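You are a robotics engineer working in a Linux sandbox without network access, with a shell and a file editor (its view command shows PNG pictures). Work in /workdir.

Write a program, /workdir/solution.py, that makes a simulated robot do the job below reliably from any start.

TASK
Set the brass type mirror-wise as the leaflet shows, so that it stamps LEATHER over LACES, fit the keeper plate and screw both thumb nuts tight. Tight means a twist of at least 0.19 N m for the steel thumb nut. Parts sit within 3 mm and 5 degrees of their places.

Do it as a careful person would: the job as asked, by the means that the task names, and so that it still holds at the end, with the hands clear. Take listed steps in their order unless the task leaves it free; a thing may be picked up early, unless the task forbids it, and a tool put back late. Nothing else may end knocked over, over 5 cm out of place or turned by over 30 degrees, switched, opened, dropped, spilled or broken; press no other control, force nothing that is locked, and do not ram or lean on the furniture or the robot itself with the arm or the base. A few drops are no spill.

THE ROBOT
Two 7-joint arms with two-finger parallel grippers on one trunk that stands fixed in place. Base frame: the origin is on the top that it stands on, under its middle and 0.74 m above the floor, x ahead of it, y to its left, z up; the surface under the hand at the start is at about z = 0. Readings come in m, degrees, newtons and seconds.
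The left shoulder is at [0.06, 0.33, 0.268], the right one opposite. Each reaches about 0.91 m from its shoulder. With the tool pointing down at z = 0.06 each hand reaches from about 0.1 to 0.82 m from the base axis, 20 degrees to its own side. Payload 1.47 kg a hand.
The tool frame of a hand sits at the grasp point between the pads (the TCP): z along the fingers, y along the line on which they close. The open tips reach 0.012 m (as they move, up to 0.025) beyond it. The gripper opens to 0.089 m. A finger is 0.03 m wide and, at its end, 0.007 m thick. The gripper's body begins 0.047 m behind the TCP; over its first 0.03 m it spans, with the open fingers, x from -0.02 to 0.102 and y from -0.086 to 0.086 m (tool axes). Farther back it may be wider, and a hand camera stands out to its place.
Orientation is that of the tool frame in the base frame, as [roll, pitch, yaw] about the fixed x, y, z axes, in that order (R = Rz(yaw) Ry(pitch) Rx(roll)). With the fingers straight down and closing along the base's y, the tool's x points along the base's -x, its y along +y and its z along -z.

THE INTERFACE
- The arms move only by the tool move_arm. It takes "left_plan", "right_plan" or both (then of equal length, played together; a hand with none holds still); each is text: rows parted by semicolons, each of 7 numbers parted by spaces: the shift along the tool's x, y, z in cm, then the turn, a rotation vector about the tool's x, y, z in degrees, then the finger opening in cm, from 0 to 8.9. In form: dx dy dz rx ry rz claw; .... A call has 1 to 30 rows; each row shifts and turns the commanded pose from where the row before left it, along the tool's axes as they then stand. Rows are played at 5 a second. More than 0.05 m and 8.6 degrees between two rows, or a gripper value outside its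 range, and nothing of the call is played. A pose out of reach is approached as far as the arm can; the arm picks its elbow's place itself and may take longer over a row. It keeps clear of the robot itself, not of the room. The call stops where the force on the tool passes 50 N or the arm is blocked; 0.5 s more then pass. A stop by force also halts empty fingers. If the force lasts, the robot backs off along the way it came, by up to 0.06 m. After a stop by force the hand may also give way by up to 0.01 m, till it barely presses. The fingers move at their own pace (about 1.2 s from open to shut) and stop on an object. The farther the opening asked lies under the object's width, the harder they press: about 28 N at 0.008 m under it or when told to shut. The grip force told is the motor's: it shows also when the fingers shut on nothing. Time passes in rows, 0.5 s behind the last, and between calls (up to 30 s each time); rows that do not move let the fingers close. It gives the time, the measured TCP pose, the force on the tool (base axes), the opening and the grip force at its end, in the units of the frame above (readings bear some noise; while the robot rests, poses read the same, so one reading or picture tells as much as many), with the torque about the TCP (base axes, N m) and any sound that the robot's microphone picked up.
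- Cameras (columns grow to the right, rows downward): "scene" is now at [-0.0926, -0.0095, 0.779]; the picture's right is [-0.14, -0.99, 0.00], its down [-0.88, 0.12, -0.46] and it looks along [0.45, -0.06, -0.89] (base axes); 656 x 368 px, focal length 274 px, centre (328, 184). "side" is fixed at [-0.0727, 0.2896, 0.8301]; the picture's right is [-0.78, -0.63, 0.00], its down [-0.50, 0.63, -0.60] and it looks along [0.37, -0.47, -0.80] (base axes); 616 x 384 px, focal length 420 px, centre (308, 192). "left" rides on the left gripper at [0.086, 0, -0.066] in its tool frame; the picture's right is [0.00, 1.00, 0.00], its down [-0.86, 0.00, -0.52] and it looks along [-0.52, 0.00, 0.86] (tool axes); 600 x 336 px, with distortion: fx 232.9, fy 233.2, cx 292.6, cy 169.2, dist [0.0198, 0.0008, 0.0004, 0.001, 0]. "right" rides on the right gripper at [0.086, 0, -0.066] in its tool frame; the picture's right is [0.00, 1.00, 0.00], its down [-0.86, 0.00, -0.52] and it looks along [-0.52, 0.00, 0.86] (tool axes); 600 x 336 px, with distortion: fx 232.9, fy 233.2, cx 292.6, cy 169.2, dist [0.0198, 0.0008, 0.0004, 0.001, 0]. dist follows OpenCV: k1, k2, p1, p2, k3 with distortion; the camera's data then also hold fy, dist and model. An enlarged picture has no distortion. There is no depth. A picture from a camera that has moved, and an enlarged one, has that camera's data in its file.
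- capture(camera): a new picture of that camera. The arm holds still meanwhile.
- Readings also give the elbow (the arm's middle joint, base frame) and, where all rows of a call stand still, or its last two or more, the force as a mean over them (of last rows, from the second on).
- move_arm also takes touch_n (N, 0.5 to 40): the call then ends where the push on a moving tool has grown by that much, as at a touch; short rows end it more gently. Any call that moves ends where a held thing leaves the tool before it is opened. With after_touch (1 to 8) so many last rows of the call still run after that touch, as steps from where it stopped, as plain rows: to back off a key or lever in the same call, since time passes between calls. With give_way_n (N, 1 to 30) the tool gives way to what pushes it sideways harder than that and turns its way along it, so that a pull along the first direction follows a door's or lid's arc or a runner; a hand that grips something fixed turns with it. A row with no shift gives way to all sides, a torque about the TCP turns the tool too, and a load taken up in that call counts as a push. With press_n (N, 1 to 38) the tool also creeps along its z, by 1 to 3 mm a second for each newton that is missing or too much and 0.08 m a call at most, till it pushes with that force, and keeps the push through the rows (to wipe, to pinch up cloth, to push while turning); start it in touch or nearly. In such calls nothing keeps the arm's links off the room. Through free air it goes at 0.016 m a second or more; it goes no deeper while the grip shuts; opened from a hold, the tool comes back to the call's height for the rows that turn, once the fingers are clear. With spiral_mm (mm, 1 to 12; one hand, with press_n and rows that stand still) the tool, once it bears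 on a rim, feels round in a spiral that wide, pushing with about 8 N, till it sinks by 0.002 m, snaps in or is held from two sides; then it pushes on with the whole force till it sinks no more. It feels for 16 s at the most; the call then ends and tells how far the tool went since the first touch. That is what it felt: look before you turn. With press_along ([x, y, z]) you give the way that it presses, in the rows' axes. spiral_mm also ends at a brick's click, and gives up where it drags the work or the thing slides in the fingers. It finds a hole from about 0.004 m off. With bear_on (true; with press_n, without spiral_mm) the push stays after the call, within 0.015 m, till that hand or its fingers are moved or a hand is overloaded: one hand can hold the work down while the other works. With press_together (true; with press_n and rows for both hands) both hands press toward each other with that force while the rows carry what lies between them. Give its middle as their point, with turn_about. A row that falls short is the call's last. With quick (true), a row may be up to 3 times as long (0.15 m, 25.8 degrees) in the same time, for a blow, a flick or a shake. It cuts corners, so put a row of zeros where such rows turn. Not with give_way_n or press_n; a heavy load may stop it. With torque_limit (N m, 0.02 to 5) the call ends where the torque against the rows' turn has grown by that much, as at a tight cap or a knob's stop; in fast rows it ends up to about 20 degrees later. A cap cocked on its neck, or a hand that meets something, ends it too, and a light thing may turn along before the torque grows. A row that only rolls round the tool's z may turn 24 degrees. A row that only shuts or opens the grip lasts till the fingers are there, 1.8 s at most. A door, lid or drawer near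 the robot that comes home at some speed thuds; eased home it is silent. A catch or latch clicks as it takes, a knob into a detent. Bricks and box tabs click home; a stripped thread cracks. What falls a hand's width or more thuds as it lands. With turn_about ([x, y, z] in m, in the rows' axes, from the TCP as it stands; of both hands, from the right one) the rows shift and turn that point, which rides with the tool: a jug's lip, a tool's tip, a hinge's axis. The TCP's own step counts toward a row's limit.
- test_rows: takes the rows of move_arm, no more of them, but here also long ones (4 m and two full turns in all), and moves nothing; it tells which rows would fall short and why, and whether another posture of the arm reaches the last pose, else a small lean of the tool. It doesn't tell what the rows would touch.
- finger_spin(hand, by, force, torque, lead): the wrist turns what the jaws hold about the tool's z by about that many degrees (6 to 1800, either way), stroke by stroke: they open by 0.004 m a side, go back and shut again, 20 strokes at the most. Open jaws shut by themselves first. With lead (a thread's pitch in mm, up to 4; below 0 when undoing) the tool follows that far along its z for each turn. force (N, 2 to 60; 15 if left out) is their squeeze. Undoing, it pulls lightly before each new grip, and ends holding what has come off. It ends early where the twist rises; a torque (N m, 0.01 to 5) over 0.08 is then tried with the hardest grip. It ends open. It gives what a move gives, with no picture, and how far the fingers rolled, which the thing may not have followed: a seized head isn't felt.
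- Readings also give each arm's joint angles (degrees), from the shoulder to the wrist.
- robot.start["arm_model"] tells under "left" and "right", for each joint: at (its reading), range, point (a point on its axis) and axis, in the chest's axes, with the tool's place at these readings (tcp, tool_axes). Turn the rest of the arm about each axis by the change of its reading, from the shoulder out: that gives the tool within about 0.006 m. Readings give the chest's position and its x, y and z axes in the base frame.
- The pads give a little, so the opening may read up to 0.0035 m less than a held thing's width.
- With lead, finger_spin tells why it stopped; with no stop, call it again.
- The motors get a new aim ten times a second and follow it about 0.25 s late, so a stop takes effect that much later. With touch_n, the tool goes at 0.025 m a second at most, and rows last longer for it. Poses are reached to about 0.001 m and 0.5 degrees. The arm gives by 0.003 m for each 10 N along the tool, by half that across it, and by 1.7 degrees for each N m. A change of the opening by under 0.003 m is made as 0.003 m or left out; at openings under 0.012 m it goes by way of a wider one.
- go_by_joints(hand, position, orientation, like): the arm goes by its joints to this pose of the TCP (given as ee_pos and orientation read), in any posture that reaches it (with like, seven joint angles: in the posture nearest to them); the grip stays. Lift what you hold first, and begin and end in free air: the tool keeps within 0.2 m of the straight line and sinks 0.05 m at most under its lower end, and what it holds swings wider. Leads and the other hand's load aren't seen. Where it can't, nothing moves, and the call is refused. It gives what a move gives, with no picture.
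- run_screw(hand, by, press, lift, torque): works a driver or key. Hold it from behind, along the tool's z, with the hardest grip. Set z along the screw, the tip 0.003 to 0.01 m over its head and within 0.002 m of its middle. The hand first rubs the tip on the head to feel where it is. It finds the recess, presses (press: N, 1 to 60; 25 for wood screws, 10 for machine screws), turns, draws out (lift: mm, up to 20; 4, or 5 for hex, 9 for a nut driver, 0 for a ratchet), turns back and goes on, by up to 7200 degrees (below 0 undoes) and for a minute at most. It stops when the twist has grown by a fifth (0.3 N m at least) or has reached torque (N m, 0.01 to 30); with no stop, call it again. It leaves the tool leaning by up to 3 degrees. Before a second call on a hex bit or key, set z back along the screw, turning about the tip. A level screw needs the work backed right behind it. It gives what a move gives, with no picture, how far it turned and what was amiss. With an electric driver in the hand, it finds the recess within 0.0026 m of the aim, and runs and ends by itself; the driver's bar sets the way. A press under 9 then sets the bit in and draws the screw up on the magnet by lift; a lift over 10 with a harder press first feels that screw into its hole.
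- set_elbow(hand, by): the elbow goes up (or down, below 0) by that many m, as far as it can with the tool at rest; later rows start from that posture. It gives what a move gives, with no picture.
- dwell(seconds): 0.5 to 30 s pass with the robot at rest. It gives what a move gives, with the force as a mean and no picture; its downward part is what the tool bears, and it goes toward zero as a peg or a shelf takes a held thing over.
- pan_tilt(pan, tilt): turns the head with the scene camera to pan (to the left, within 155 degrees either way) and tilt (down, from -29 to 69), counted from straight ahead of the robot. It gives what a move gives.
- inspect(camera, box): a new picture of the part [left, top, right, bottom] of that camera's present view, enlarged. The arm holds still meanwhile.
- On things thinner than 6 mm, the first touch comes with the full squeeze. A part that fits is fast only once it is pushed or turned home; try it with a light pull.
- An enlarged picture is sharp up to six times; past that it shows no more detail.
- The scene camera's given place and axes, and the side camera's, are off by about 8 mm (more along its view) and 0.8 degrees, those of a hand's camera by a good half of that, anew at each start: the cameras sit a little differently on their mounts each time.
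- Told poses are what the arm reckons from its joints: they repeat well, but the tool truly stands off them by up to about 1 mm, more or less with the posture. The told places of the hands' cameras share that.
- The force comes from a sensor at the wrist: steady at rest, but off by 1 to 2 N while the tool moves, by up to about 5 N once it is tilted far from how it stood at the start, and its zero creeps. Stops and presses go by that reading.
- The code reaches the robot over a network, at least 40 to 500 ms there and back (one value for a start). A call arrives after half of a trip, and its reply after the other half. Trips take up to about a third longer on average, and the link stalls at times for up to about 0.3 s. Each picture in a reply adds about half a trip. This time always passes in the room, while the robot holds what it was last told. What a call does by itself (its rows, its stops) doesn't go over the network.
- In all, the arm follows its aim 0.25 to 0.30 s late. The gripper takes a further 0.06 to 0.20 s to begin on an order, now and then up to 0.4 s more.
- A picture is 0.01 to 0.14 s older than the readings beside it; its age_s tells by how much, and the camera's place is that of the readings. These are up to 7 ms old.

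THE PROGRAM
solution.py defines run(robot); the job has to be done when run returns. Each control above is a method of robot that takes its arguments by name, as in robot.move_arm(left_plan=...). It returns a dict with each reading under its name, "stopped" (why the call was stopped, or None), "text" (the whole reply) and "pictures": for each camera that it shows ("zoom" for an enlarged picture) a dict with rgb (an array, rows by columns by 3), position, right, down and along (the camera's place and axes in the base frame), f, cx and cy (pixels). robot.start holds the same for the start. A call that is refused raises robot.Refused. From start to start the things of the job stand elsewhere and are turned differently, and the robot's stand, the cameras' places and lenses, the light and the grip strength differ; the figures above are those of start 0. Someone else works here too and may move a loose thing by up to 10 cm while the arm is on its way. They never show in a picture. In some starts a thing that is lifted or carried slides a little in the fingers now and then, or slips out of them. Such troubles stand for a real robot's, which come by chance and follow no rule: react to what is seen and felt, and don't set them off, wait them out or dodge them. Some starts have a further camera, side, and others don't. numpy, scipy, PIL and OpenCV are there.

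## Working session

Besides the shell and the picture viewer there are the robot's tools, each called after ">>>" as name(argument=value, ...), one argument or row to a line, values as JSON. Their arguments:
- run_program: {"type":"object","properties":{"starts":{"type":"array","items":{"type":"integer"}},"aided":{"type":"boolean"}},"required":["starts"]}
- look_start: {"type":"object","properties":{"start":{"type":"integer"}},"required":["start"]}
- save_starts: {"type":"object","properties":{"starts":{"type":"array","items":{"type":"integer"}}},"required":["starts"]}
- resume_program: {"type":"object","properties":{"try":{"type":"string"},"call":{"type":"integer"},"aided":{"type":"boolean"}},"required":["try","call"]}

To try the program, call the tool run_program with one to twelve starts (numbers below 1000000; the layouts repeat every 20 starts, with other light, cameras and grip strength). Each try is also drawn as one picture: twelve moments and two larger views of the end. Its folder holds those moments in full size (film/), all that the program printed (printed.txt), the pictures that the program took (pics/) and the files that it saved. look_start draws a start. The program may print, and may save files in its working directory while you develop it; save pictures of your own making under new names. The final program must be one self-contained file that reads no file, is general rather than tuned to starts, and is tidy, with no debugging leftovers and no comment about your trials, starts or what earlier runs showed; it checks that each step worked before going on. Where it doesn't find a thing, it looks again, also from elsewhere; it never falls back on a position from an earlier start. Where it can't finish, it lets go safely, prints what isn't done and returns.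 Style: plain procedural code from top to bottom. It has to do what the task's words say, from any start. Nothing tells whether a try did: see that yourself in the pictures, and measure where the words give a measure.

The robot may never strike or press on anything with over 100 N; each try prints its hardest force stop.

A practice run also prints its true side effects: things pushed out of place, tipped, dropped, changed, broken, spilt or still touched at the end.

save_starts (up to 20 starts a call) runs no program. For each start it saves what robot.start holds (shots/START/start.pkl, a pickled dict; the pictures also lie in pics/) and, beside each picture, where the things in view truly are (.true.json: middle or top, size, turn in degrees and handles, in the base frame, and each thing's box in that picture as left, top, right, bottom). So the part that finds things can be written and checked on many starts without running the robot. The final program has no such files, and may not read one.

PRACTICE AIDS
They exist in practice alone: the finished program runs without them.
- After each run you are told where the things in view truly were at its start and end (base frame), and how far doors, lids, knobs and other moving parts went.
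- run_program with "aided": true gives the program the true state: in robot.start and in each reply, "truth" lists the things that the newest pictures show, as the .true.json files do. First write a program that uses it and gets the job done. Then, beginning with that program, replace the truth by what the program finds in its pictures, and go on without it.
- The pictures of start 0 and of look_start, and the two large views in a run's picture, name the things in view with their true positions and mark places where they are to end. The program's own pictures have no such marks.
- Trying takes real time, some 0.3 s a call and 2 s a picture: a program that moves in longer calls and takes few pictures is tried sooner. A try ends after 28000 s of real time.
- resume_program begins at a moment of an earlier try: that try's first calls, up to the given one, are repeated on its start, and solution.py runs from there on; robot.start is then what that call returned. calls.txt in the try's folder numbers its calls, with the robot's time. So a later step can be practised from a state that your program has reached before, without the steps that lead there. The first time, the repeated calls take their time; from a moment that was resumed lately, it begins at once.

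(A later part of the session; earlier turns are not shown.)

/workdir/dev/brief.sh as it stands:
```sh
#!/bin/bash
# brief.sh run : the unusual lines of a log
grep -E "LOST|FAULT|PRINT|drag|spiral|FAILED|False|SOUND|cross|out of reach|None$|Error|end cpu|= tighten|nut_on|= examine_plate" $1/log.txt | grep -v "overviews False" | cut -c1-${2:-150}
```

>>> run_program(
  starts=[205,206,208,211,212,213,214,217,218,219],
)

```text
start 205: the program ran to its end; ended at 1960 s after 923 calls; force stops 0; side effects: none; picture: runs/025_start205/film.png
truly, at the start (base frame, m): type holder middle [0.389, 0.015, 0.029], turned -90.0 degrees; letter l block middle [0.415, -0.154, 0.026], turned -69.0 degrees; letter e block middle [0.415, 0.225, 0.026], turned 57.0 degrees; letter a block middle [0.234, -0.133, 0.026], turned 90.0 degrees; letter t block middle [0.258, 0.226, 0.026], turned -124.0 degrees; letter h block middle [0.529, 0.132, 0.011], turned 99.0 degrees; letter e block middle [0.494, 0.041, 0.026], turned -21.0 degrees; letter r block middle [0.432, -0.116, 0.026], turned -102.0 degrees; letter l block middle [0.305, 0.296, 0.026], turned -126.0 degrees; letter a block middle [0.509, -0.201, 0.012], turned -102.0 degrees; letter c block middle [0.491, -0.021, 0.026], turned -173.0 degrees; letter e block middle [0.362, -0.246, 0.026], turned 89.0 degrees; letter s block middle [0.512, 0.182, 0.012], turned -42.0 degrees; blue keeper plate middle [0.25, 0.015, 0.024], turned -90.0 degrees; steel thumb nut middle [0.357, 0.276, 0.019], turned 116.0 degrees; steel thumb nut middle [0.433, -0.282, 0.019], turned -114.0 degrees
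truly, at the end (base frame, m): type holder middle [0.388, 0.015, 0.029], turned -90.0 degrees; letter l block middle [0.367, -0.034, 0.034], turned -90.0 degrees; letter e block middle [0.367, 0.046, 0.034], turned -90.0 degrees; letter a block middle [0.366, -0.002, 0.034], turned -90.0 degrees; letter t block middle [0.367, 0.014, 0.034], turned -90.0 degrees; letter h block middle [0.366, 0.03, 0.034], turned -90.0 degrees; letter e block middle [0.367, -0.018, 0.034], turned -90.0 degrees; letter r block middle [0.367, 0.062, 0.034], turned -90.0 degrees; letter l block middle [0.333, -0.018, 0.034], turned -90.0 degrees; letter a block middle [0.333, -0.002, 0.034], turned -90.0 degrees; letter c block middle [0.332, 0.014, 0.034], turned -90.0 degrees; letter e block middle [0.332, 0.03, 0.034], turned -90.0 degrees; letter s block middle [0.333, 0.047, 0.034], turned -90.0 degrees; blue keeper plate middle [0.349, 0.015, 0.032], turned -90.0 degrees; steel thumb nut middle [0.349, 0.103, 0.039], turned -8.0 degrees; steel thumb nut middle [0.349, -0.073, 0.039], turned -94.0 degrees
The type is set, the keeper plate is on and both thumb nuts are tight.

start 206: the program ran to its end; ended at 1894 s after 1044 calls; force stops 0; side effects: none; picture: runs/025_start206/film.png
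truly, at the start (base frame, m): type holder middle [0.339, 0.065, 0.029], turned -90.0 degrees; letter l block middle [0.476, -0.02, 0.011], turned -89.0 degrees; letter e block middle [0.473, 0.1, 0.008], turned -127.0 degrees; letter a block middle [0.326, -0.221, 0.026], turned 169.0 degrees; letter t block middle [0.227, 0.331, 0.026], turned -118.0 degrees; letter h block middle [0.49, 0.077, 0.008], turned 91.0 degrees; letter e block middle [0.471, 0.227, 0.008], turned 151.0 degrees; letter r block middle [0.36, -0.105, 0.026], turned 123.0 degrees; letter l block middle [0.319, 0.322, 0.026], turned 140.0 degrees; letter a block middle [0.432, -0.09, 0.026], turned -20.0 degrees; letter c block middle [0.342, 0.253, 0.026], turned 22.0 degrees; letter e block middle [0.376, -0.195, 0.026], turned -25.0 degrees; letter s block middle [0.46, 0.18, 0.012], turned 103.0 degrees; blue keeper plate middle [0.2, 0.065, 0.024], turned -90.0 degrees; steel thumb nut middle [0.227, 0.233, 0.019], turned 102.0 degrees; steel thumb nut middle [0.215, -0.067, 0.019], turned 63.0 degrees
truly, at the end (base frame, m): type holder middle [0.338, 0.065, 0.029], turned -90.0 degrees; letter l block middle [0.282, 0.033, 0.034], turned -90.0 degrees; letter e block middle [0.316, 0.096, 0.034], turned -90.0 degrees; letter a block middle [0.282, 0.049, 0.034], turned -90.0 degrees; letter t block middle [0.316, 0.064, 0.034], turned -90.0 degrees; letter h block middle [0.316, 0.08, 0.034], turned -90.0 degrees; letter e block middle [0.282, 0.081, 0.034], turned -90.0 degrees; letter r block middle [0.316, 0.113, 0.034], turned -90.0 degrees; letter l block middle [0.316, 0.016, 0.034], turned -91.0 degrees; letter a block middle [0.316, 0.048, 0.034], turned -90.0 degrees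; letter c block middle [0.282, 0.065, 0.034], turned -90.0 degrees; letter e block middle [0.316, 0.032, 0.034], turned -91.0 degrees; letter s block middle [0.282, 0.097, 0.034], turned -90.0 degrees; blue keeper plate middle [0.298, 0.065, 0.032], turned -90.0 degrees; steel thumb nut middle [0.3, 0.153, 0.039], turned 144.0 degrees; steel thumb nut middle [0.298, -0.023, 0.039], turned 55.0 degrees
The type is set, the keeper plate is on and both thumb nuts are tight.

start 208: the simulator could not run this start; take another

start 211: the program ran to its end; ended at 1961 s after 994 calls; force stops 0; side effects: none; picture: runs/025_start211/film.png
truly, at the start (base frame, m): type holder middle [0.389, 0.015, 0.029], turned -90.0 degrees; letter l block middle [0.521, -0.197, 0.011], turned -105.0 degrees; letter e block middle [0.428, 0.186, 0.026], turned 99.0 degrees; letter a block middle [0.28, -0.14, 0.026], turned -121.0 degrees; letter t block middle [0.309, 0.261, 0.026], turned 19.0 degrees; letter h block middle [0.526, 0.188, 0.011], turned -70.0 degrees; letter e block middle [0.411, 0.233, 0.026], turned -98.0 degrees; letter r block middle [0.488, 0.005, 0.026], turned 178.0 degrees; letter l block middle [0.309, 0.3, 0.026], turned 65.0 degrees; letter a block middle [0.47, -0.114, 0.026], turned 71.0 degrees; letter c block middle [0.511, 0.123, 0.012], turned 80.0 degrees; letter e block middle [0.349, -0.237, 0.026], turned 26.0 degrees; letter s block middle [0.469, -0.154, 0.026], turned -143.0 degrees; blue keeper plate middle [0.25, 0.015, 0.024], turned -90.0 degrees; steel thumb nut middle [0.267, 0.244, 0.019], turned 27.0 degrees; steel thumb nut middle [0.315, -0.282, 0.019], turned 93.0 degrees
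truly, at the end (base frame, m): type holder middle [0.388, 0.015, 0.029], turned -90.0 degrees; letter l block middle [0.331, -0.017, 0.034], turned -90.0 degrees; letter e block middle [0.366, -0.018, 0.034], turned -90.0 degrees; letter a block middle [0.366, -0.002, 0.034], turned -90.0 degrees; letter t block middle [0.366, 0.015, 0.034], turned -90.0 degrees; letter h block middle [0.366, 0.031, 0.034], turned -90.0 degrees; letter e block middle [0.366, 0.047, 0.034], turned -90.0 degrees; letter r block middle [0.366, 0.063, 0.034], turned -90.0 degrees; letter l block middle [0.366, -0.034, 0.034], turned -90.0 degrees; letter a block middle [0.332, -0.001, 0.034], turned -90.0 degrees; letter c block middle [0.332, 0.015, 0.034], turned -90.0 degrees; letter e block middle [0.332, 0.031, 0.034], turned -90.0 degrees; letter s block middle [0.332, 0.047, 0.034], turned -90.0 degrees; blue keeper plate middle [0.349, 0.015, 0.032], turned -90.0 degrees; steel thumb nut middle [0.349, 0.103, 0.039], turned 29.0 degrees; steel thumb nut middle [0.348, -0.073, 0.039], turned 19.0 degrees
The type is set, the keeper plate is on and both thumb nuts are tight.

start 212: the program ran to its end; ended at 2807 s after 1581 calls; force stops 0; side effects: none; picture: runs/025_start212/film.png
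truly, at the start (base frame, m): type holder middle [0.379, 0.03, 0.029], turned -91.0 degrees; letter l block middle [0.51, -0.062, 0.012], turned -2.0 degrees; letter e block middle [0.444, 0.201, 0.026], turned -38.0 degrees; letter a block middle [0.307, -0.297, 0.008], turned -33.0 degrees; letter t block middle [0.305, 0.2, 0.026], turned 9.0 degrees; letter h block middle [0.523, 0.135, 0.011], turned -102.0 degrees; letter e block middle [0.51, 0.207, 0.008], turned 21.0 degrees; letter r block middle [0.47, -0.127, 0.026], turned -94.0 degrees; letter l block middle [0.301, 0.237, 0.026], turned 83.0 degrees; letter a block middle [0.395, -0.177, 0.026], turned 114.0 degrees; letter c block middle [0.428, -0.107, 0.026], turned 130.0 degrees; letter e block middle [0.246, -0.108, 0.026], turned -33.0 degrees; letter s block middle [0.518, 0.057, 0.011], turned 84.0 degrees; blue keeper plate middle [0.24, 0.033, 0.024], turned -91.0 degrees; steel thumb nut middle [0.328, 0.319, 0.019], turned 21.0 degrees; steel thumb nut middle [0.409, -0.251, 0.019], turned 170.0 degrees
truly, at the end (base frame, m): type holder middle [0.378, 0.029, 0.029], turned -91.0 degrees; letter l block middle [0.355, -0.019, 0.034], turned -91.0 degrees; letter e block middle [0.357, 0.061, 0.034], turned -91.0 degrees; letter a block middle [0.322, 0.013, 0.034], turned -91.0 degrees; letter t block middle [0.356, 0.029, 0.034], turned -91.0 degrees; letter h block middle [0.356, 0.045, 0.034], turned -91.0 degrees; letter e block middle [0.323, 0.045, 0.034], turned -91.0 degrees; letter r block middle [0.357, 0.078, 0.034], turned -91.0 degrees; letter l block middle [0.322, -0.003, 0.034], turned -91.0 degrees; letter a block middle [0.356, 0.013, 0.034], turned -91.0 degrees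; letter c block middle [0.322, 0.029, 0.034], turned -91.0 degrees; letter e block middle [0.356, -0.003, 0.034], turned -91.0 degrees; letter s block middle [0.323, 0.062, 0.034], turned -91.0 degrees; blue keeper plate middle [0.339, 0.03, 0.032], turned -91.0 degrees; steel thumb nut middle [0.341, 0.117, 0.039], turned 178.0 degrees; steel thumb nut middle [0.338, -0.059, 0.039], turned -159.0 degrees
The type is set, the keeper plate is on and both thumb nuts are tight.

start 213: the program ran to its end; ended at 3295 s after 1537 calls; force stops 0; side effects: none; picture: runs/025_start213/film.png
truly, at the start (base frame, m): type holder middle [0.389, 0.015, 0.029], turned -90.0 degrees; letter l block middle [0.446, 0.172, 0.026], turned 7.0 degrees; letter e block middle [0.52, 0.137, 0.008], turned -4.0 degrees; letter a block middle [0.315, -0.323, 0.011], turned 28.0 degrees; letter t block middle [0.333, 0.218, 0.026], turned -130.0 degrees; letter h block middle [0.467, -0.123, 0.026], turned -37.0 degrees; letter e block middle [0.459, 0.232, 0.026], turned 128.0 degrees; letter r block middle [0.516, -0.011, 0.008], turned 24.0 degrees; letter l block middle [0.37, 0.298, 0.026], turned -126.0 degrees; letter a block middle [0.419, -0.154, 0.026], turned 100.0 degrees; letter c block middle [0.39, 0.175, 0.026], turned -90.0 degrees; letter e block middle [0.464, -0.314, 0.011], turned 15.0 degrees; letter s block middle [0.519, 0.085, 0.008], turned -52.0 degrees; blue keeper plate middle [0.25, 0.015, 0.024], turned -90.0 degrees; steel thumb nut middle [0.252, 0.275, 0.019], turned -124.0 degrees; steel thumb nut middle [0.394, -0.279, 0.019], turned -144.0 degrees
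truly, at the end (base frame, m): type holder middle [0.387, 0.014, 0.029], turned -90.0 degrees; letter l block middle [0.365, -0.034, 0.034], turned -91.0 degrees; letter e block middle [0.366, 0.046, 0.034], turned -91.0 degrees; letter a block middle [0.331, -0.002, 0.034], turned -90.0 degrees; letter t block middle [0.365, 0.014, 0.034], turned -91.0 degrees; letter h block middle [0.366, 0.03, 0.034], turned -91.0 degrees; letter e block middle [0.365, -0.018, 0.034], turned -91.0 degrees; letter r block middle [0.366, 0.062, 0.034], turned -90.0 degrees; letter l block middle [0.331, -0.018, 0.034], turned -90.0 degrees; letter a block middle [0.365, -0.002, 0.034], turned -91.0 degrees; letter c block middle [0.331, 0.014, 0.034], turned -90.0 degrees; letter e block middle [0.331, 0.03, 0.034], turned -90.0 degrees; letter s block middle [0.331, 0.047, 0.034], turned -90.0 degrees; blue keeper plate middle [0.348, 0.014, 0.032], turned -90.0 degrees; steel thumb nut middle [0.349, 0.103, 0.039], turned -124.0 degrees; steel thumb nut middle [0.348, -0.073, 0.039], turned 141.0 degrees
The type is set, the keeper plate is on and both thumb nuts are tight.

start 214: the simulator could not run this start; take another

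start 217: the simulator could not run this start; take another

start 218: the program ran to its end; ended at 1969 s after 1125 calls; force stops 0; side effects: none; picture: runs/025_start218/film.png
truly, at the start (base frame, m): type holder middle [0.328, 0.003, 0.029], turned -88.0 degrees; letter l block middle [0.371, -0.166, 0.026], turned 89.0 degrees; letter e block middle [0.429, 0.0, 0.026], turned 8.0 degrees; letter a block middle [0.128, -0.142, 0.011], turned 133.0 degrees; letter t block middle [0.296, 0.301, 0.026], turned -93.0 degrees; letter h block middle [0.475, 0.15, 0.008], turned 59.0 degrees; letter e block middle [0.321, 0.218, 0.026], turned -88.0 degrees; letter r block middle [0.471, -0.108, 0.011], turned 76.0 degrees; letter l block middle [0.246, 0.253, 0.026], turned -33.0 degrees; letter a block middle [0.441, -0.196, 0.026], turned -55.0 degrees; letter c block middle [0.461, 0.129, 0.011], turned -85.0 degrees; letter e block middle [0.373, -0.262, 0.026], turned -23.0 degrees; letter s block middle [0.329, 0.163, 0.026], turned 113.0 degrees; blue keeper plate middle [0.19, -0.002, 0.024], turned -88.0 degrees; steel thumb nut middle [0.267, 0.177, 0.019], turned 7.0 degrees; steel thumb nut middle [0.277, -0.293, 0.019], turned -63.0 degrees
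truly, at the end (base frame, m): type holder middle [0.328, 0.003, 0.029], turned -88.0 degrees; letter l block middle [0.308, -0.046, 0.034], turned -88.0 degrees; letter e block middle [0.307, -0.03, 0.034], turned -88.0 degrees; letter a block middle [0.273, -0.015, 0.034], turned -88.0 degrees; letter t block middle [0.306, 0.002, 0.034], turned -88.0 degrees; letter h block middle [0.306, 0.018, 0.034], turned -88.0 degrees; letter e block middle [0.305, 0.034, 0.034], turned -88.0 degrees; letter r block middle [0.305, 0.051, 0.034], turned -88.0 degrees; letter l block middle [0.273, -0.031, 0.034], turned -88.0 degrees; letter a block middle [0.307, -0.014, 0.034], turned -88.0 degrees; letter c block middle [0.272, 0.001, 0.034], turned -88.0 degrees; letter e block middle [0.272, 0.017, 0.034], turned -88.0 degrees; letter s block middle [0.271, 0.033, 0.034], turned -88.0 degrees; blue keeper plate middle [0.29, 0.002, 0.032], turned -88.0 degrees; steel thumb nut middle [0.286, 0.09, 0.039], turned 3.0 degrees; steel thumb nut middle [0.292, -0.086, 0.039], turned -147.0 degrees
The type is set, the keeper plate is on and both thumb nuts are tight.

start 219: the program ran to its end; ended at 1906 s after 1049 calls; force stops 0; side effects: none; picture: runs/025_start219/film.png
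truly, at the start (base frame, m): type holder middle [0.387, 0.027, 0.029], turned -90.0 degrees; letter l block middle [0.517, -0.093, 0.008], turned -46.0 degrees; letter e block middle [0.372, 0.227, 0.026], turned -152.0 degrees; letter a block middle [0.272, -0.112, 0.026], turned 18.0 degrees; letter t block middle [0.285, 0.287, 0.026], turned 127.0 degrees; letter h block middle [0.513, 0.019, 0.012], turned -86.0 degrees; letter e block middle [0.524, 0.142, 0.008], turned -2.0 degrees; letter r block middle [0.449, -0.151, 0.026], turned 7.0 degrees; letter l block middle [0.278, 0.228, 0.026], turned -121.0 degrees; letter a block middle [0.522, -0.037, 0.008], turned -54.0 degrees; letter c block middle [0.388, 0.187, 0.026], turned -90.0 degrees; letter e block middle [0.445, -0.234, 0.026], turned -117.0 degrees; letter s block middle [0.448, 0.187, 0.026], turned -90.0 degrees; blue keeper plate middle [0.248, 0.027, 0.024], turned -90.0 degrees; steel thumb nut middle [0.326, 0.188, 0.019], turned 134.0 degrees; steel thumb nut middle [0.357, -0.231, 0.019], turned -124.0 degrees
truly, at the end (base frame, m): type holder middle [0.387, 0.027, 0.029], turned -90.0 degrees; letter l block middle [0.331, -0.006, 0.034], turned -90.0 degrees; letter e block middle [0.365, -0.006, 0.034], turned -90.0 degrees; letter a block middle [0.365, 0.01, 0.034], turned -90.0 degrees; letter t block middle [0.366, 0.026, 0.034], turned -90.0 degrees; letter h block middle [0.366, 0.042, 0.034], turned -90.0 degrees; letter e block middle [0.331, 0.042, 0.034], turned -90.0 degrees; letter r block middle [0.366, 0.074, 0.034], turned -90.0 degrees; letter l block middle [0.365, -0.022, 0.034], turned -90.0 degrees; letter a block middle [0.331, 0.01, 0.034], turned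 -90.0 degrees; letter c block middle [0.331, 0.026, 0.034], turned -90.0 degrees; letter e block middle [0.366, 0.058, 0.034], turned -90.0 degrees; letter s block middle [0.331, 0.059, 0.034], turned -90.0 degrees; blue keeper plate middle [0.349, 0.026, 0.032], turned -90.0 degrees; steel thumb nut middle [0.349, 0.115, 0.039], turned 74.0 degrees; steel thumb nut middle [0.348, -0.061, 0.039], turned -104.0 degrees
The type is set, the keeper plate is on and both thumb nuts are tight.
```

```bash
cd /workdir; ls -d runs/025*; ls runs/025_start208 runs/025_start214 runs/025_start217 2>&1 | head -30; for s in 205 206 211 212 213 218 219; do echo == $s; dev/brief.sh runs/025_start$s 140 | grep -v "spiral\|nut_on_stud nut\|= tighten tight\|PRINT"; done
```

```text
runs/025_start205
runs/025_start206
runs/025_start208
runs/025_start211
runs/025_start212
runs/025_start213
runs/025_start214
runs/025_start217
runs/025_start218
runs/025_start219
runs/025_start208:
joints.txt
log.txt
pics
printed.txt
solution.py

runs/025_start214:
joints.txt
log.txt
pics
printed.txt
solution.py

runs/025_start217:
joints.txt
log.txt
pics
printed.txt
solution.py
== 205
 133.9 c89  = examine_plate plate None [250.   15.6  23.3] tilt1 yaw0.3 s0.95
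 961.3 c598     = examine [490.7 -20.2] -> None
 961.3 c598   = pick False w88.1
1188.2 c721   sits False L None like 0.00 sup 0.70 [-0.4  0.   0. ] [ 0.  -0.  -0.1]
1305.4 c760 = examine_plate plate None [350.2  15.7  32. ] tilt0 yaw0.5 s0.90
1330.8 c775   sits False L None like 0.00 sup 0.71 [-0.4  0.   0. ] [-0.  -0.  -0.1]
1959.4 c923 end cpu 268 elbow -0.41
== 206
 106.9 c90  = examine_plate plate None [199.3  64.1  23.2] tilt2 yaw-0.1 s0.92
1222.4 c856   sits False L None like 0.00 sup 1.00 [-0.7 -0.3  0. ] [ 0.  -0.1 -0.1]
1277.0 c894 = examine_plate plate None [297.8  64.2  32. ] tilt0 yaw0.2 s0.95
1296.3 c909   sits False L None like 0.00 sup 1.00 [-0.6 -0.2  0. ] [ 0.  -0.1 -0.1]
1893.7 c1044end cpu 280 elbow -0.48
== 211
 119.0 c89  = examine_plate plate None [249.2  16.4  23.1] tilt1 yaw0.1 s0.94
 813.1 c558       = cross no safe way
 813.1 c558     = pick False w88.4
 813.1 c558       = cross no safe way
 813.1 c558     = pick False w88.4
 813.1 c558       = cross no safe way
 813.1 c558     = pick False w88.4
 813.1 c558       = cross no safe way
 813.1 c558     = pick False w88.4
 813.1 c558       = cross no safe way
 813.1 c558     = pick False w88.4
 813.1 c558       = cross no safe way
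 813.1 c558     = pick False w88.4
 813.1 c558       = cross no safe way
 813.1 c558     = pick False w88.4
 813.1 c558       = cross no safe way
 813.1 c558     = pick False w88.4
 813.1 c558       = cross no safe way
 813.1 c558     = pick False w88.4
 813.1 c558       = cross no safe way
 813.1 c558     = pick False w88.4
 813.1 c558       = cross no safe way
 813.1 c558     = pick False w88.4
 813.1 c558       = cross no safe way
 813.1 c558     = pick False w88.4
 813.1 c558       = cross no safe way
 813.1 c558     = pick False w88.4
1267.3 c791   sits False R None like 0.00 sup 0.82 [-1.3 -0.4  0. ] [0.1 0.1 0.2]
1280.7 c800   sits False R None like 0.00 sup 0.00 [ 0. -0.  0.] [-0. -0. -0.]
1338.2 c837 = examine_plate plate None [348.3  14.9  32. ] tilt0 yaw-0.4 s0.91
1361.8 c853   sits False R None like 0.00 sup 0.74 [-0.5 -0.6  0. ] [ 0.1 -0.1 -0.2]
1374.6 c862   sits False R None like 0.00 sup 0.00 [ 0. -0.  0.] [ 0. -0.  0.]
1960.9 c994 end cpu 294 elbow -0.40
== 212
 108.8 c89  = examine_plate plate None [239.9  32.   23.3] tilt1 yaw-1.2 s0.96
 511.9 c391       = examine [510.  205.7] -> None
 511.9 c391     = pick False w88.7
1152.1 c768   = insert FAILED
1199.7 c804     sits False R None like 0.00 sup 1.00 [-1.5 -0.3  0. ] [0.  0.  0.1]
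1209.5 c813     sits False R None like 0.00 sup 0.00 [0. 0. 0.] [ 0. -0. -0.]
1457.4 c984   sits False R None like 0.00 sup 1.00 [-1.6  0.2 -0. ] [-0.   0.   0.2]
1467.8 c993   sits False R None like 0.00 sup 0.00 [ 0. -0.  0.] [-0.  0. -0.]
1522.9 c1031= examine_plate plate None [338.1  29.4  32. ] tilt0 yaw-1.1 s0.91
1542.2 c1046  sits False L None like 0.00 sup 0.83 [-0.2 -0.3 -0. ] [ 0.  -0.  -0.1]
1865.4 c1135  LOST nut [327.4 317.6  59.5]
1865.4 c1135= pick False w16.3
1866.7 c1136= cross stopped in row 1 (left hand): the held thing left the tool; the commanded pose is now the measured one
1876.8 c1144= nut_on_stud None
1925.7 c1169  = cross stopped (left hand): the held thing left the tool; the commanded pose is now the measured one
1925.7 c1169  LOST nut [342.2 134.   93.5]
1925.7 c1169= start_nut False
1961.0 c1195= nut_on_stud None
2061.4 c1244  = cross stopped in row 5 (right hand): the held thing left the tool; the commanded pose is now the measured one
2061.4 c1244  LOST nut [342.9 136.3  69.9]
2061.4 c1244= start_nut False
2081.4 c1262= nut_on_stud None
2091.0 c1271= examine [342.9 136.3] -> None
2176.3 c1316= start_nut False
2252.0 c1360    LOST nut [316.6 180.2  59.1]
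2252.0 c1360  = pick False w17.7
2279.3 c1379= nut_on_stud None
2332.9 c1410= start_nut False
2807.2 c1581end cpu 426 elbow -0.45
== 213
 139.8 c88  = examine_plate plate None [249.   15.7  23. ] tilt1 yaw-0.1 s0.98
 543.9 c321   sits False A L like 0.65 sup 0.10 [1.1 0.7 0. ] [  -0.2   -0.2 -179.8]
 566.8 c338     sits False A L like 0.41 sup 0.15 [-2.5 -0.2 -0.1] [   0.1    0.1 -179.7]
 579.6 c347     sits False A L like 0.41 sup 0.16 [-2.4 -0.1 -0. ] [   0.2    0.1 -179.6]
 592.5 c356     sits False A L like 0.48 sup 0.11 [-1.3  0.5 -0. ] [  0.1   0.1 179.7]
 592.5 c356   = review_type False
 614.5 c370     = examine [365.4  -2.3] -> None
 614.5 c370   = pick False w88.0
 741.4 c433 = examine [254.3 472.9] -> None
 771.5 c444 = examine [491.1 313.7] -> None
 802.1 c463 = examine [ 217.7 -278.6] -> None
 819.8 c473 = examine [ 486.2 -278.8] -> None
 841.0 c484 = examine [501.5  60.2] -> None
 862.3 c495 = examine [223.8 -98.6] -> None
 897.9 c506 = examine [502.9 -35.8] -> None
 915.5 c515 = examine [501.5 115.7] -> None
 948.2 c532 = examine [218.1 309.4] -> None
 969.4 c542 = examine [486.6 309.2] -> None
1004.1 c560 = examine [ 222.2 -278.6] -> None
1004.1 c560 = examine [ 120.2 -326.5] -> None
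1004.1 c560 = examine [  93.1 -373. ] -> None
1048.3 c582 = examine [ 490.7 -280.3] -> None
1068.1 c592 = examine [ 475.8 -143.8] -> None
1139.4 c605 = examine [513.5  66.2] -> None
1156.3 c614 = examine [515.  114.2] -> None
1206.4 c641 = examine [254.3 472.9] -> None
1235.3 c652 = examine [491.1 313.7] -> None
1246.3 c656 = examine [120.6 332. ] -> None
1246.3 c656 = examine [ 95.1 287. ] -> None
1259.6 c665 = examine [222.6 310.9] -> None
1259.6 c665 = examine [ 95.2 377. ] -> None
1280.3 c675 = examine [348.2 -60. ] -> None
1538.8 c802     = examine [ 466.5 -123.1] -> None
1538.8 c802   = pick False w27.2
2582.8 c1343  sits False L None like 0.00 sup 1.00 [-0.8  0.1  0. ] [-0.  -0.1 -0.2]
2652.6 c1381= examine_plate plate None [347.9  15.2  32. ] tilt0 yaw-0.2 s0.87
2680.6 c1396  sits False R None like 0.00 sup 1.00 [-0.5 -0.1  0. ] [ 0.1 -0.1 -0.1]
2696.3 c1405  sits False R None like 0.00 sup 0.00 [-0.  0. -0.] [0. 0. 0.]
3295.1 c1537end cpu 519 elbow -0.43
== 218
 110.4 c92  = examine_plate plate None [190.8  -2.7  23.3] tilt1 yaw2.2 s0.91
1001.5 c746       = examine [ 347.9 -191. ] -> None
1280.5 c904   sits False R None like 0.00 sup 1.00 [-1.1  0.2  0.1] [-0.   0.   0.1]
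1291.3 c913   sits False R None like 0.00 sup 0.00 [0. 0. 0.] [-0. -0.  0.]
1343.6 c949 = examine_plate plate None [290.8   1.9  32. ] tilt0 yaw2.2 s0.97
1374.1 c970   sits False R None like 0.00 sup 1.00 [-1.   0.2  0.1] [-0.  0.  0.]
1386.1 c979   sits False R None like 0.00 sup 0.00 [ 0. -0. -0.] [-0.  0.  0.]
1969.2 c1125end cpu 295 elbow -0.44
== 219
 108.5 c89  = examine_plate plate None [247.6  27.2  23.3] tilt1 yaw-0.1 s0.99
1016.8 c769     LOST block [398.2 294.3  66.6]
1016.8 c769   = pick False w10.0
1133.5 c854   sits False R None like 0.00 sup 1.00 [-0.4 -0.1  0. ] [ 0.  -0.1  0.1]
1144.1 c863   sits False R None like 0.00 sup 0.00 [0. 0. 0.] [ 0.  0. -0.]
1243.0 c900 = examine_plate plate None [348.8  26.6  32. ] tilt0 yaw-0.0 s0.93
1262.8 c916   sits False L None like 0.00 sup 1.00 [-0.9  0.3  0. ] [-0.  -0.1 -0.1]
1906.0 c1049end cpu 272 elbow -0.44
```

```bash
cd /workdir && for s in 208 214 217; do echo == $s; cat runs/025_start$s/printed.txt | tail -5; tail -8 runs/025_start$s/log.txt | cut -c1-200; tail -2 runs/025_start$s/joints.txt; ls runs/025_start$s/pics | wc -l; ls -la --time-style=full-iso runs/025_start$s | tail -6; done; ls -la --time-style=full-iso runs/025_start*/log.txt; du -sh runs/025*/log.pkl; dmesg 2>/dev/null | tail -20
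```

```text
== 208
 886.8 c685   sits False R None like 0.00 sup 0.00 [0. 0. 0.] [ 0. -0.  0.]
 896.0 c694   sits True R R like 0.99 sup 1.00 [-0.8 -0.3  0.1] [-0.1 -0.2  0. ]
 896.0 c694 = review_type True
 896.0 c694 pick plate None [249.7  14.8  23.4] tilt2 yaw0.4 s0.96 | right w60 open69 tilt0 cost0.4 held [ 0.  -0.  16.4]
 909.1 c704     move right {'touch_n': 10} err [-0.  -0.5 -0.5] F [ 0.  -0.4 -1.3] w59.8 
 910.4 c705 = pick True w59.8
 910.4 c705 lower_plate right
 912.2 c707   in hand True shift [-0.2 -0.2 -0.2] rot [-0.   0.1  0.1] sup 0.71 
910 c705 r j [ 56   0   5 144   0  35 -29] el [  87 -282  561] tcp [250  14  80] yaw -90 tilt 0 st 0.74 roll -29 
912 c706 r j [ 54   9   4 133  -1  38 -32] el [ 115 -249  549] tcp [301  49  83] yaw -90 tilt 0 st 0.70 roll -33 
306
drwxr-xr-x  2 agent agent  36864 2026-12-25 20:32:42.294147176 +0000 .link
-rw-r--r--  1 agent agent  57585 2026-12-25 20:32:34.426147530 +0000 joints.txt
-rw-r--r--  1 agent agent  12350 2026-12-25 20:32:39.374147308 +0000 log.txt
drwxr-xr-x  2 agent agent  12288 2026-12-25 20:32:42.235930034 +0000 pics
-rw-r--r--  1 agent agent      0 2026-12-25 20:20:23.882180338 +0000 printed.txt
-rw-r--r--  1 agent agent 103066 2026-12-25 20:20:23.542152960 +0000 solution.py
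== 214
1144.9 c695 work_on letter 1 of LEATHER
1144.9 c695   pick block L [ 411.9 -198.2   26.2] tilt0 yaw-165.1 s1.17 | right w18 open27 tilt0 cost0.5 held [ 0.  -0.  23.1]
1166.2 c705       move right {'touch_n': 10} err [-0.2 -0.   0.4] F [ 0.   0.5 -0.9] w18.0 
1167.9 c706   = pick True w18.0
1170.0 c708   = cross stopped (right hand): the held thing left the tool; the commanded pose is now the measured one
1170.0 c708   LOST block [ 411.5 -198.5   91.5]
1170.0 c708   = insert FAILED
1170.0 c708   put_down right
1185 c715 HOP r j [  8 -26   0 159   0  47   8] like [  8 -26   0 159   0  47   8] None
1190 c716 r j [  8 -26   0 159   0  47   8] el [ -22 -341  554] tcp [ 354 -289  130] yaw 180 tilt 0 st 0.60 roll 8 
334
drwxr-xr-x  2 agent agent  36864 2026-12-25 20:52:38.422093460 +0000 .link
-rw-r--r--  1 agent agent  54839 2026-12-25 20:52:31.066093790 +0000 joints.txt
-rw-r--r--  1 agent agent   5910 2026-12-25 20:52:13.074094598 +0000 log.txt
drwxr-xr-x  2 agent agent  12288 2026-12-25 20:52:38.330093464 +0000 pics
-rw-r--r--  1 agent agent      0 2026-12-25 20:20:23.634224653 +0000 printed.txt
-rw-r--r--  1 agent agent 103066 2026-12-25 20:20:23.296061927 +0000 solution.py
== 217
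1111.2 c808 work_on letter 6 of LEATHER
1111.2 c808   pick block E [431.  256.   26.2] tilt0 yaw56.5 s1.12 | left w18 open27 tilt0 cost1.1 held [11.   0.  23.1]
1130.9 c818       move left {'touch_n': 10} err [-0.6 -0.6  0.4] F [ 0.5 -0.6 -0.6] w17.9 
1132.3 c819   = pick True w17.9
1139.2 c824   in hand True shift [-1.5 -0.6 -0. ] rot [-0.2 -0.5  0.2] sup 0.90 
1139.2 c825   = sight_holder [ 0.6 -0.  -0. ] [-0.  -0.  -0.3] sup 0.99 
1149.5 c830     move left {'touch_n': 8} err [-0.2 -0.6  2.4] F [-0.5  0.3  3.2] w17.9 
1152.4 c832     move left {'touch_n': 3} err [-0.3  6.5  0.1] F [ 0.3  0.3 -0.4] w17.9 TOUCH
1156 c834 l j [ 39  -4   4 154   1  30 -47] el [ 85 306 564] tcp [317  92  59] yaw 90 tilt 0 st 0.80 roll -47 
1160 c835 l j [ 39 -10   4 152   1  38 -48] el [ 57 328 566] tcp [318  92  99] yaw 90 tilt 0 st 0.71 roll -47 
328
drwxr-xr-x  2 agent agent  40960 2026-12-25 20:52:25.690094031 +0000 .link
-rw-r--r--  1 agent agent  69648 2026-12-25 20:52:23.034094151 +0000 joints.txt
-rw-r--r--  1 agent agent  14369 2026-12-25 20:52:15.494094489 +0000 log.txt
drwxr-xr-x  2 agent agent  12288 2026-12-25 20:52:25.574094037 +0000 pics
-rw-r--r--  1 agent agent      0 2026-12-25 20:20:24.334180317 +0000 printed.txt
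-rw-r--r--  1 agent agent 103066 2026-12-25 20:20:24.033868524 +0000 solution.py
-rw-r--r-- 1 agent agent 19065 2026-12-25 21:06:20.398056546 +0000 runs/025_start205/log.txt
-rw-r--r-- 1 agent agent 22737 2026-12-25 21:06:35.870055851 +0000 runs/025_start206/log.txt
-rw-r--r-- 1 agent agent 12350 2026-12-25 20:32:39.374147308 +0000 runs/025_start208/log.txt
-rw-r--r-- 1 agent agent 25352 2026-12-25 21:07:08.522054384 +0000 runs/025_start211/log.txt
-rw-r--r-- 1 agent agent 31354 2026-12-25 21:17:01.182027769 +0000 runs/025_start212/log.txt
-rw-r--r-- 1 agent agent 26511 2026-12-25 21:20:24.506018638 +0000 runs/025_start213/log.txt
-rw-r--r-- 1 agent agent  5910 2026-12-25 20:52:13.074094598 +0000 runs/025_start214/log.txt
-rw-r--r-- 1 agent agent 14369 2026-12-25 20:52:15.494094489 +0000 runs/025_start217/log.txt
-rw-r--r-- 1 agent agent 23780 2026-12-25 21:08:02.494051961 +0000 runs/025_start218/log.txt
-rw-r--r-- 1 agent agent 22194 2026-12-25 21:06:22.802056438 +0000 runs/025_start219/log.txt
6.2M	runs/025_start205/log.pkl
7.8M	runs/025_start206/log.pkl
8.9M	runs/025_start211/log.pkl
14M	runs/025_start212/log.pkl
14M	runs/025_start213/log.pkl
7.7M	runs/025_start218/log.pkl
7.9M	runs/025_start219/log.pkl
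```

```bash
cd /workdir && grep -n "813.1" -B12 -A8 runs/025_start211/log.txt | cut -c1-190 | grep -v "= pick False\|no safe way" | head -70; grep -n "c55[0-9]\|c56[0-9]" runs/025_start211/joints.txt | cut -c1-150
```

```text
98- 758.5 c524 work_on letter 7 of LEATHER
99- 758.5 c524   pick block R [487.4   6.2  26.2] tilt0 yaw177.7 s1.21 | left w18 open27 tilt0 cost1.2 held [-11.    0.   23.1]
100- 778.0 c535       move left {'touch_n': 10} err [0.2 0.3 0.6] F [-0.6 -0.6  0.1] w18.0 
101- 779.3 c536   = pick True w18.0
102- 785.5 c541   in hand True shift [-0.3  1.7  0.1] rot [ 0.1 -0.2 -0.1] sup 0.70 
103- 785.5 c542   = sight_holder [-0.3  0.  -0. ] [-0. -0.  0.] sup 0.98 
104- 791.0 c544     move left {'touch_n': 3} err [-0.5  3.8 -0.3] F [-0.7  0.5 -0.2] w18.0 TOUCH
105- 797.9 c548     move left {'touch_n': 8} err [ 0.7 -0.   2.7] F [1.2 0.9 5.1] w18.0 
106- 801.8 c552   sits True R R like 0.98 sup 1.00 [-1.  -0.4 -0. ] [-0. -0.  0.]
107- 801.8 c552 work_on letter 1 of LACES
108- 801.8 c552   rearrange block None [ 520.3 -197.8   10.5] tilt101 yaw74.4 s1.21
109- 801.8 c552     pick block None [ 520.3 -197.8   10.5] tilt101 yaw74.4 s1.21 | right w16 open25 tilt15 cost7.3 held [ 0.  -0.  28.1]
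112: 813.1 c558 work_on letter 1 of LACES
113: 813.1 c558   rearrange block None [ 520.3 -197.8   10.5] tilt101 yaw74.4 s1.21
114: 813.1 c558     pick block None [ 520.3 -197.8   10.5] tilt101 yaw74.4 s1.21 | right w16 open25 tilt15 cost8.8 held [ 0.  -0.  28.1]
117: 813.1 c558 work_on letter 1 of LACES
118: 813.1 c558   rearrange block None [ 520.3 -197.8   10.5] tilt101 yaw74.4 s1.21
119: 813.1 c558     pick block None [ 520.3 -197.8   10.5] tilt101 yaw74.4 s1.21 | right w16 open25 tilt15 cost10.8 held [ 0.  -0.  28.1]
122: 813.1 c558 work_on letter 1 of LACES
123: 813.1 c558   rearrange block None [ 520.3 -197.8   10.5] tilt101 yaw74.4 s1.21
124: 813.1 c558     pick block None [ 520.3 -197.8   10.5] tilt101 yaw74.4 s1.21 | right w16 open25 tilt15 cost12.8 held [ 0.  -0.  28.1]
127: 813.1 c558 work_on letter 1 of LACES
128: 813.1 c558   rearrange block None [ 520.3 -197.8   10.5] tilt101 yaw74.4 s1.21
129: 813.1 c558     pick block None [ 520.3 -197.8   10.5] tilt101 yaw74.4 s1.21 | right w16 open25 tilt15 cost14.8 held [ 0.  -0.  28.1]
132: 813.1 c558 work_on letter 1 of LACES
133: 813.1 c558   rearrange block None [ 520.3 -197.8   10.5] tilt101 yaw74.4 s1.21
134: 813.1 c558     pick block None [ 520.3 -197.8   10.5] tilt101 yaw74.4 s1.21 | right w16 open25 tilt15 cost16.8 held [ 0.  -0.  28.1]
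137: 813.1 c558 work_on letter 1 of LACES
138: 813.1 c558   rearrange block None [ 520.3 -197.8   10.5] tilt101 yaw74.4 s1.21
139: 813.1 c558     pick block None [ 520.3 -197.8   10.5] tilt101 yaw74.4 s1.21 | right w16 open25 tilt15 cost18.8 held [ 0.  -0.  28.1]
142: 813.1 c558 work_on letter 1 of LACES
143: 813.1 c558   rearrange block None [ 520.3 -197.8   10.5] tilt101 yaw74.4 s1.21
144: 813.1 c558     pick block None [ 520.3 -197.8   10.5] tilt101 yaw74.4 s1.21 | right w16 open25 tilt15 cost20.8 held [ 0.  -0.  28.1]
147: 813.1 c558 work_on letter 1 of LACES
148: 813.1 c558   rearrange block None [ 520.3 -197.8   10.5] tilt101 yaw74.4 s1.21
149: 813.1 c558     pick block None [ 520.3 -197.8   10.5] tilt101 yaw74.4 s1.21 | right w16 open25 tilt15 cost22.8 held [ 0.  -0.  28.1]
152: 813.1 c558 work_on letter 1 of LACES
153: 813.1 c558   rearrange block None [ 520.3 -197.8   10.5] tilt101 yaw74.4 s1.21
154: 813.1 c558     pick block None [ 520.3 -197.8   10.5] tilt101 yaw74.4 s1.21 | right w16 open25 tilt15 cost24.8 held [ 0.  -0.  28.1]
157: 813.1 c558 work_on letter 1 of LACES
158: 813.1 c558   rearrange block None [ 520.3 -197.8   10.5] tilt101 yaw74.4 s1.21
159: 813.1 c558     pick block None [ 520.3 -197.8   10.5] tilt101 yaw74.4 s1.21 | right w16 open25 tilt15 cost26.8 held [ 0.  -0.  28.1]
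162: 813.1 c558 work_on letter 1 of LACES
163: 813.1 c558   rearrange block None [ 520.3 -197.8   10.5] tilt101 yaw74.4 s1.21
164: 813.1 c558     pick block None [ 520.3 -197.8   10.5] tilt101 yaw74.4 s1.21 | right w16 open25 tilt15 cost28.8 held [ 0.  -0.  28.1]
167: 813.1 c558 work_on letter 1 of LACES
168: 813.1 c558   rearrange block None [ 520.3 -197.8   10.5] tilt101 yaw74.4 s1.21
169: 813.1 c558     pick block None [ 520.3 -197.8   10.5] tilt101 yaw74.4 s1.21 | right w16 open25 tilt15 cost30.8 held [ 0.  -0.  28.1]
172: 813.1 c558 work_on letter 1 of LACES
173: 813.1 c558   rearrange block None [ 520.3 -197.8   10.5] tilt101 yaw74.4 s1.21
174: 813.1 c558     pick block None [ 520.3 -197.8   10.5] tilt101 yaw74.4 s1.21 | left w16 open25 tilt10 cost31.5 held [-0.   0.  22.1]
175- 860.0 c575         move left {'touch_n': 10} err [ 0.3 -0.5  0.7] F [-0.9 -0.6 -0.6] w16.0 
176- 861.4 c576     = pick True w16.0
177- 861.4 c576     put_down left
178- 863.4 c578       in hand True shift [-3.5  1.3  3.3] rot [ 0.2  0.5 -0.1] sup 0.42 
179- 869.1 c580         move left {'touch_n': 4} err [ 0.1  0.5 -0.5] F [-1.  -0.5 -0.3] w16.0 
180- 897.5 c601       = examine [ 457.5 -226. ] -> block None [ 461.8 -225.4   24.5] tilt101 yaw74.8 s1.22
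181- 897.5 c601 work_on letter 1 of LACES
182- 897.5 c601   rearrange block None [ 461.8 -225.4   24.5] tilt101 yaw74.8 s1.22
437:800 c550 l j [ 40   5   0 144  -1  32 131] el [118 281 556] tcp [366  74  59] yaw -90 tilt 0 st 0.78 roll 131 
438:802 c551 l j [ 40  -1   0 142  -1  39 131] el [ 95 301 562] tcp [365  74  99] yaw -90 tilt 0 st 0.69 roll 131 
439:805 c553 l j [ 40  -4   0 141  -1  42 130] el [ 86 308 564] tcp [366  74 115] yaw -90 tilt 0 st 0.66 roll 131 
440:806 c554 HOP l j [ 23 -19   2 152   0  46  92] like [ 25 -18   0 152   0  46  93] None
441:808 c555 HOP l j [  4 -28   1 156   0  52  50] like [  5 -28   0 155   0  52  50] None
442:810 c556 HOP l j [-16 -28  -1 152   0  56   6] like [-17 -28   0 151   0  56   6] None
443:812 c557 HOP l j [-33 -19  -1 141   0  58 -34] like [-34 -19   0 140   0  58 -34] None
444:813 c558 l j [-33 -19  -1 141  -1  58 -34] el [ 22 306 562] tcp [360 534 200] yaw 180 tilt 0 st 0.48 roll -34 
445:837 c559 HOP r j [-30 -22   0 144   0  58 -30] like [-30 -22   0 143   0  59 -30] None
446:838 c560 r j [-30 -22   0 144   0  59 -30] el [   6 -299  559] tcp [ 360 -505  201] yaw 180 tilt 0 st 0.47 roll -30 
447:839 c561 HOP l j [-18 -24   0 148   1  56 -20] like [-18 -24   0 147   0  56 -20] None
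448:841 c562 HOP l j [  0 -23   0 149   1  51  -5] like [  0 -23   0 149   0  51  -5] None
449:843 c563 HOP l j [ 16 -14   1 144   0  46  10] like [ 17 -14   0 144   0  46  10] None
450:844 c564 HOP l j [ 21  -2   9 135  -2  43  21] like [ 29  -2   0 135   0  42  22] None
451:845 c565 HOP l j [ 40  12  -2 120  -4  42  30] like [ 39  11   0 120   0  42  30] None
452:846 c566 HOP l j [ 47  27  -2 100  -5  46  36] like [ 45  27   0 100   0  46  36] None
453:848 c567 HOP l j [51 46 -1 72 -6 55 38] like [51 46  0 71  0 55 39] None
454:850 c568 l j [51 49 -1 73 -7 50 39] el [220 131 421] tcp [ 517 -197   72] yaw 164 tilt 10 st 0.81 roll 40 
```

```bash
cd /workdir && awk '$1>330 && $1<760' runs/025_start213/log.txt | cut -c1-190 | grep -v "sits True"; echo; awk '$1>1270 && $1<1420' runs/025_start213/log.txt | cut -c1-190 | grep -v "sits True"
```

```text
 346.5 c214 = examine [456.6 229.7] -> block E [458.  232.6  26.2] tilt0 yaw127.4 s1.12
 360.9 c224 = examine [252.6 274.9] -> nut None [250.8 275.4  19. ] tilt0 yaw-19.2 s0.92
 375.9 c233 = examine [372.6 301.8] -> block L [368.9 298.5  26.2] tilt0 yaw-126.1 s1.12
 375.9 c233 work_on letter 1 of LEATHER
 375.9 c233   pick block L [445.5 172.1  26.2] tilt0 yaw7.1 s1.17 | left w18 open27 tilt0 cost0.2 held [ 0.   0.  23.1]
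 398.9 c244       move left {'touch_n': 10} err [-0.4  0.5 -0. ] F [-0.3  0.  -0.6] w18.0 
 400.4 c245   = pick True w18.0
 406.9 c250   in hand True shift [1.1 0.8 0. ] rot [ 0.  -0.4 -0.2] sup 0.78 
 406.9 c251   = sight_holder [ 0.2  0.  -0. ] [ 0. -0.  0.] sup 1.00 
 418.0 c256     move left {'touch_n': 8} err [ 0.1 -0.9  2.2] F [-1.   0.5  2.6] w18.0 
 421.7 c258     move left {'touch_n': 3} err [0.  4.9 0.9] F [-1.2  0.8 -0.3] w18.0 TOUCH
 426.1 c262 work_on letter 2 of LEATHER
 426.1 c262   pick block E [458.  232.6  26.2] tilt0 yaw127.4 s1.12 | left w18 open27 tilt0 cost1.1 held [-11.    0.   23.1]
 448.0 c274       move left {'touch_n': 10} err [0.  0.4 0.4] F [-0.5  0.  -0.7] w18.0 
 449.6 c275   = pick True w18.0
 459.1 c281   in hand True shift [1.1 0.7 0. ] rot [-0.  -0.6  0.1] sup 0.86 
 459.1 c282   = sight_holder [ 0.  0. -0.] [ 0.  0. -0.] sup 0.97 
 467.7 c285     move left {'touch_n': 8} err [ 1.1 -0.6  2.3] F [1.4 1.4 4.2] w18.0 
 471.1 c287     move left {'touch_n': 3} err [-0.2  5.  -0.3] F [-0.3  0.8 -0.6] w18.0 TOUCH
 475.4 c291 work_on letter 3 of LEATHER
 475.4 c291   pick block A [ 418.5 -154.1   26.2] tilt0 yaw99.5 s1.15 | left w18 open27 tilt0 cost1.4 held [-11.   -0.   23.1]
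 497.2 c302       move left {'touch_n': 10} err [0.1 0.3 0. ] F [-0.4 -0.3 -0.8] w18.0 
 498.6 c303   = pick True w18.0
 507.3 c308   in hand True shift [1.2 0.7 0. ] rot [-0.  -0.6  0. ] sup 0.80 
 507.3 c309   = sight_holder [-0.1 -0.   0. ] [-0.   0.  -0.1] sup 0.97 
 517.5 c314     move left {'touch_n': 8} err [-0.1  0.4 10.8] F [-0.5 -0.2 -0.5] w18.0 TOUCH
 535.7 c315     move left {'press_n': 6, 'spiral_mm': 3} err [ 0.4  2.6 -8.4] F [-4.2  1.6  8.1] w18.0 
 538.7 c317     move left {'touch_n': 3} err [-0.1 10.8 -0.5] F [-1.5 -0.5  3.3] w18.0 TOUCH
 543.9 c321   sits False A L like 0.65 sup 0.10 [1.1 0.7 0. ] [  -0.2   -0.2 -179.8]
 543.9 c321   review_type 
 553.7 c329     = track_holder [-1.4 -0.3  0. ] [-0.   0.  -0.2]
 566.8 c338     sits False A L like 0.41 sup 0.15 [-2.5 -0.2 -0.1] [   0.1    0.1 -179.7]
 579.6 c347     sits False A L like 0.41 sup 0.16 [-2.4 -0.1 -0. ] [   0.2    0.1 -179.6]
 592.5 c356     sits False A L like 0.48 sup 0.11 [-1.3  0.5 -0. ] [  0.1   0.1 179.7]
 592.5 c356   = review_type False
 592.5 c356 rearrange block A [365.4  -2.3  34.2] tilt0 yaw-90.2 s1.15
 592.5 c356   pick block A [365.4  -2.3  34.2] tilt0 yaw-90.2 s1.15 | left w18 open27 tilt0 cost1.6 held [-11.    0.   24.4]
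 614.5 c370     = examine [365.4  -2.3] -> None
 614.5 c370   = pick False w88.0
 614.5 c370 overviews False
 657.9 c379 overviews False
 657.9 c381 overviews True
 741.4 c433 = examine [254.3 472.9] -> None

1280.3 c675 = examine [348.2 -60. ] -> None
1323.3 c684 = examine [348.5  15. ] -> block A [364.8   4.5  34.2] tilt0 yaw-90.8 s1.06
1323.3 c684 rearrange block A [364.8   4.5  34.2] tilt0 yaw-90.8 s1.06
1323.3 c684   pick block A [364.8   4.5  34.2] tilt0 yaw-90.8 s1.06 | left w18 open27 tilt0 cost0.9 held [ 4.   0.  24.4]
1347.8 c694       move left {'touch_n': 10} err [0.4 0.4 0.3] F [-0.5 -0.2 -0.1] w18.0 
1349.5 c695   = pick True w18.0
1349.5 c695   put_down left
1355.8 c700     in hand True shift [ 0.8  0.8 -0. ] rot [ 0.1 -0.3 -0.1] sup 0.84 
1362.5 c702       move left {'touch_n': 4} err [ 0.7 -0.2  3.7] F [-0.5 -0.8  0.9] w18.0 TOUCH
1380.0 c714     = examine [ 369.8 -134.7] -> block A [ 370.3 -134.1   26.2] tilt0 yaw-90.1 s1.14
1380.0 c714 work_on letter 3 of LEATHER
1380.0 c714   pick block A [ 370.3 -134.1   26.2] tilt0 yaw-90.1 s1.14 | left w18 open27 tilt0 cost1.0 held [11.   0.  23.1]
1401.5 c724       move left {'touch_n': 10} err [-0.2 -0.5 -0.8] F [-0.1 -0.5 -0.2] w18.0 
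1403.2 c725   = pick True w18.0
1410.3 c730   in hand True shift [ 1.4  0.8 -0. ] rot [ 0.  -0.8  0.1] sup 0.88 
1410.3 c731   = sight_holder [-0. -0. -0.] [ 0. -0. -0.] sup 1.00 
```

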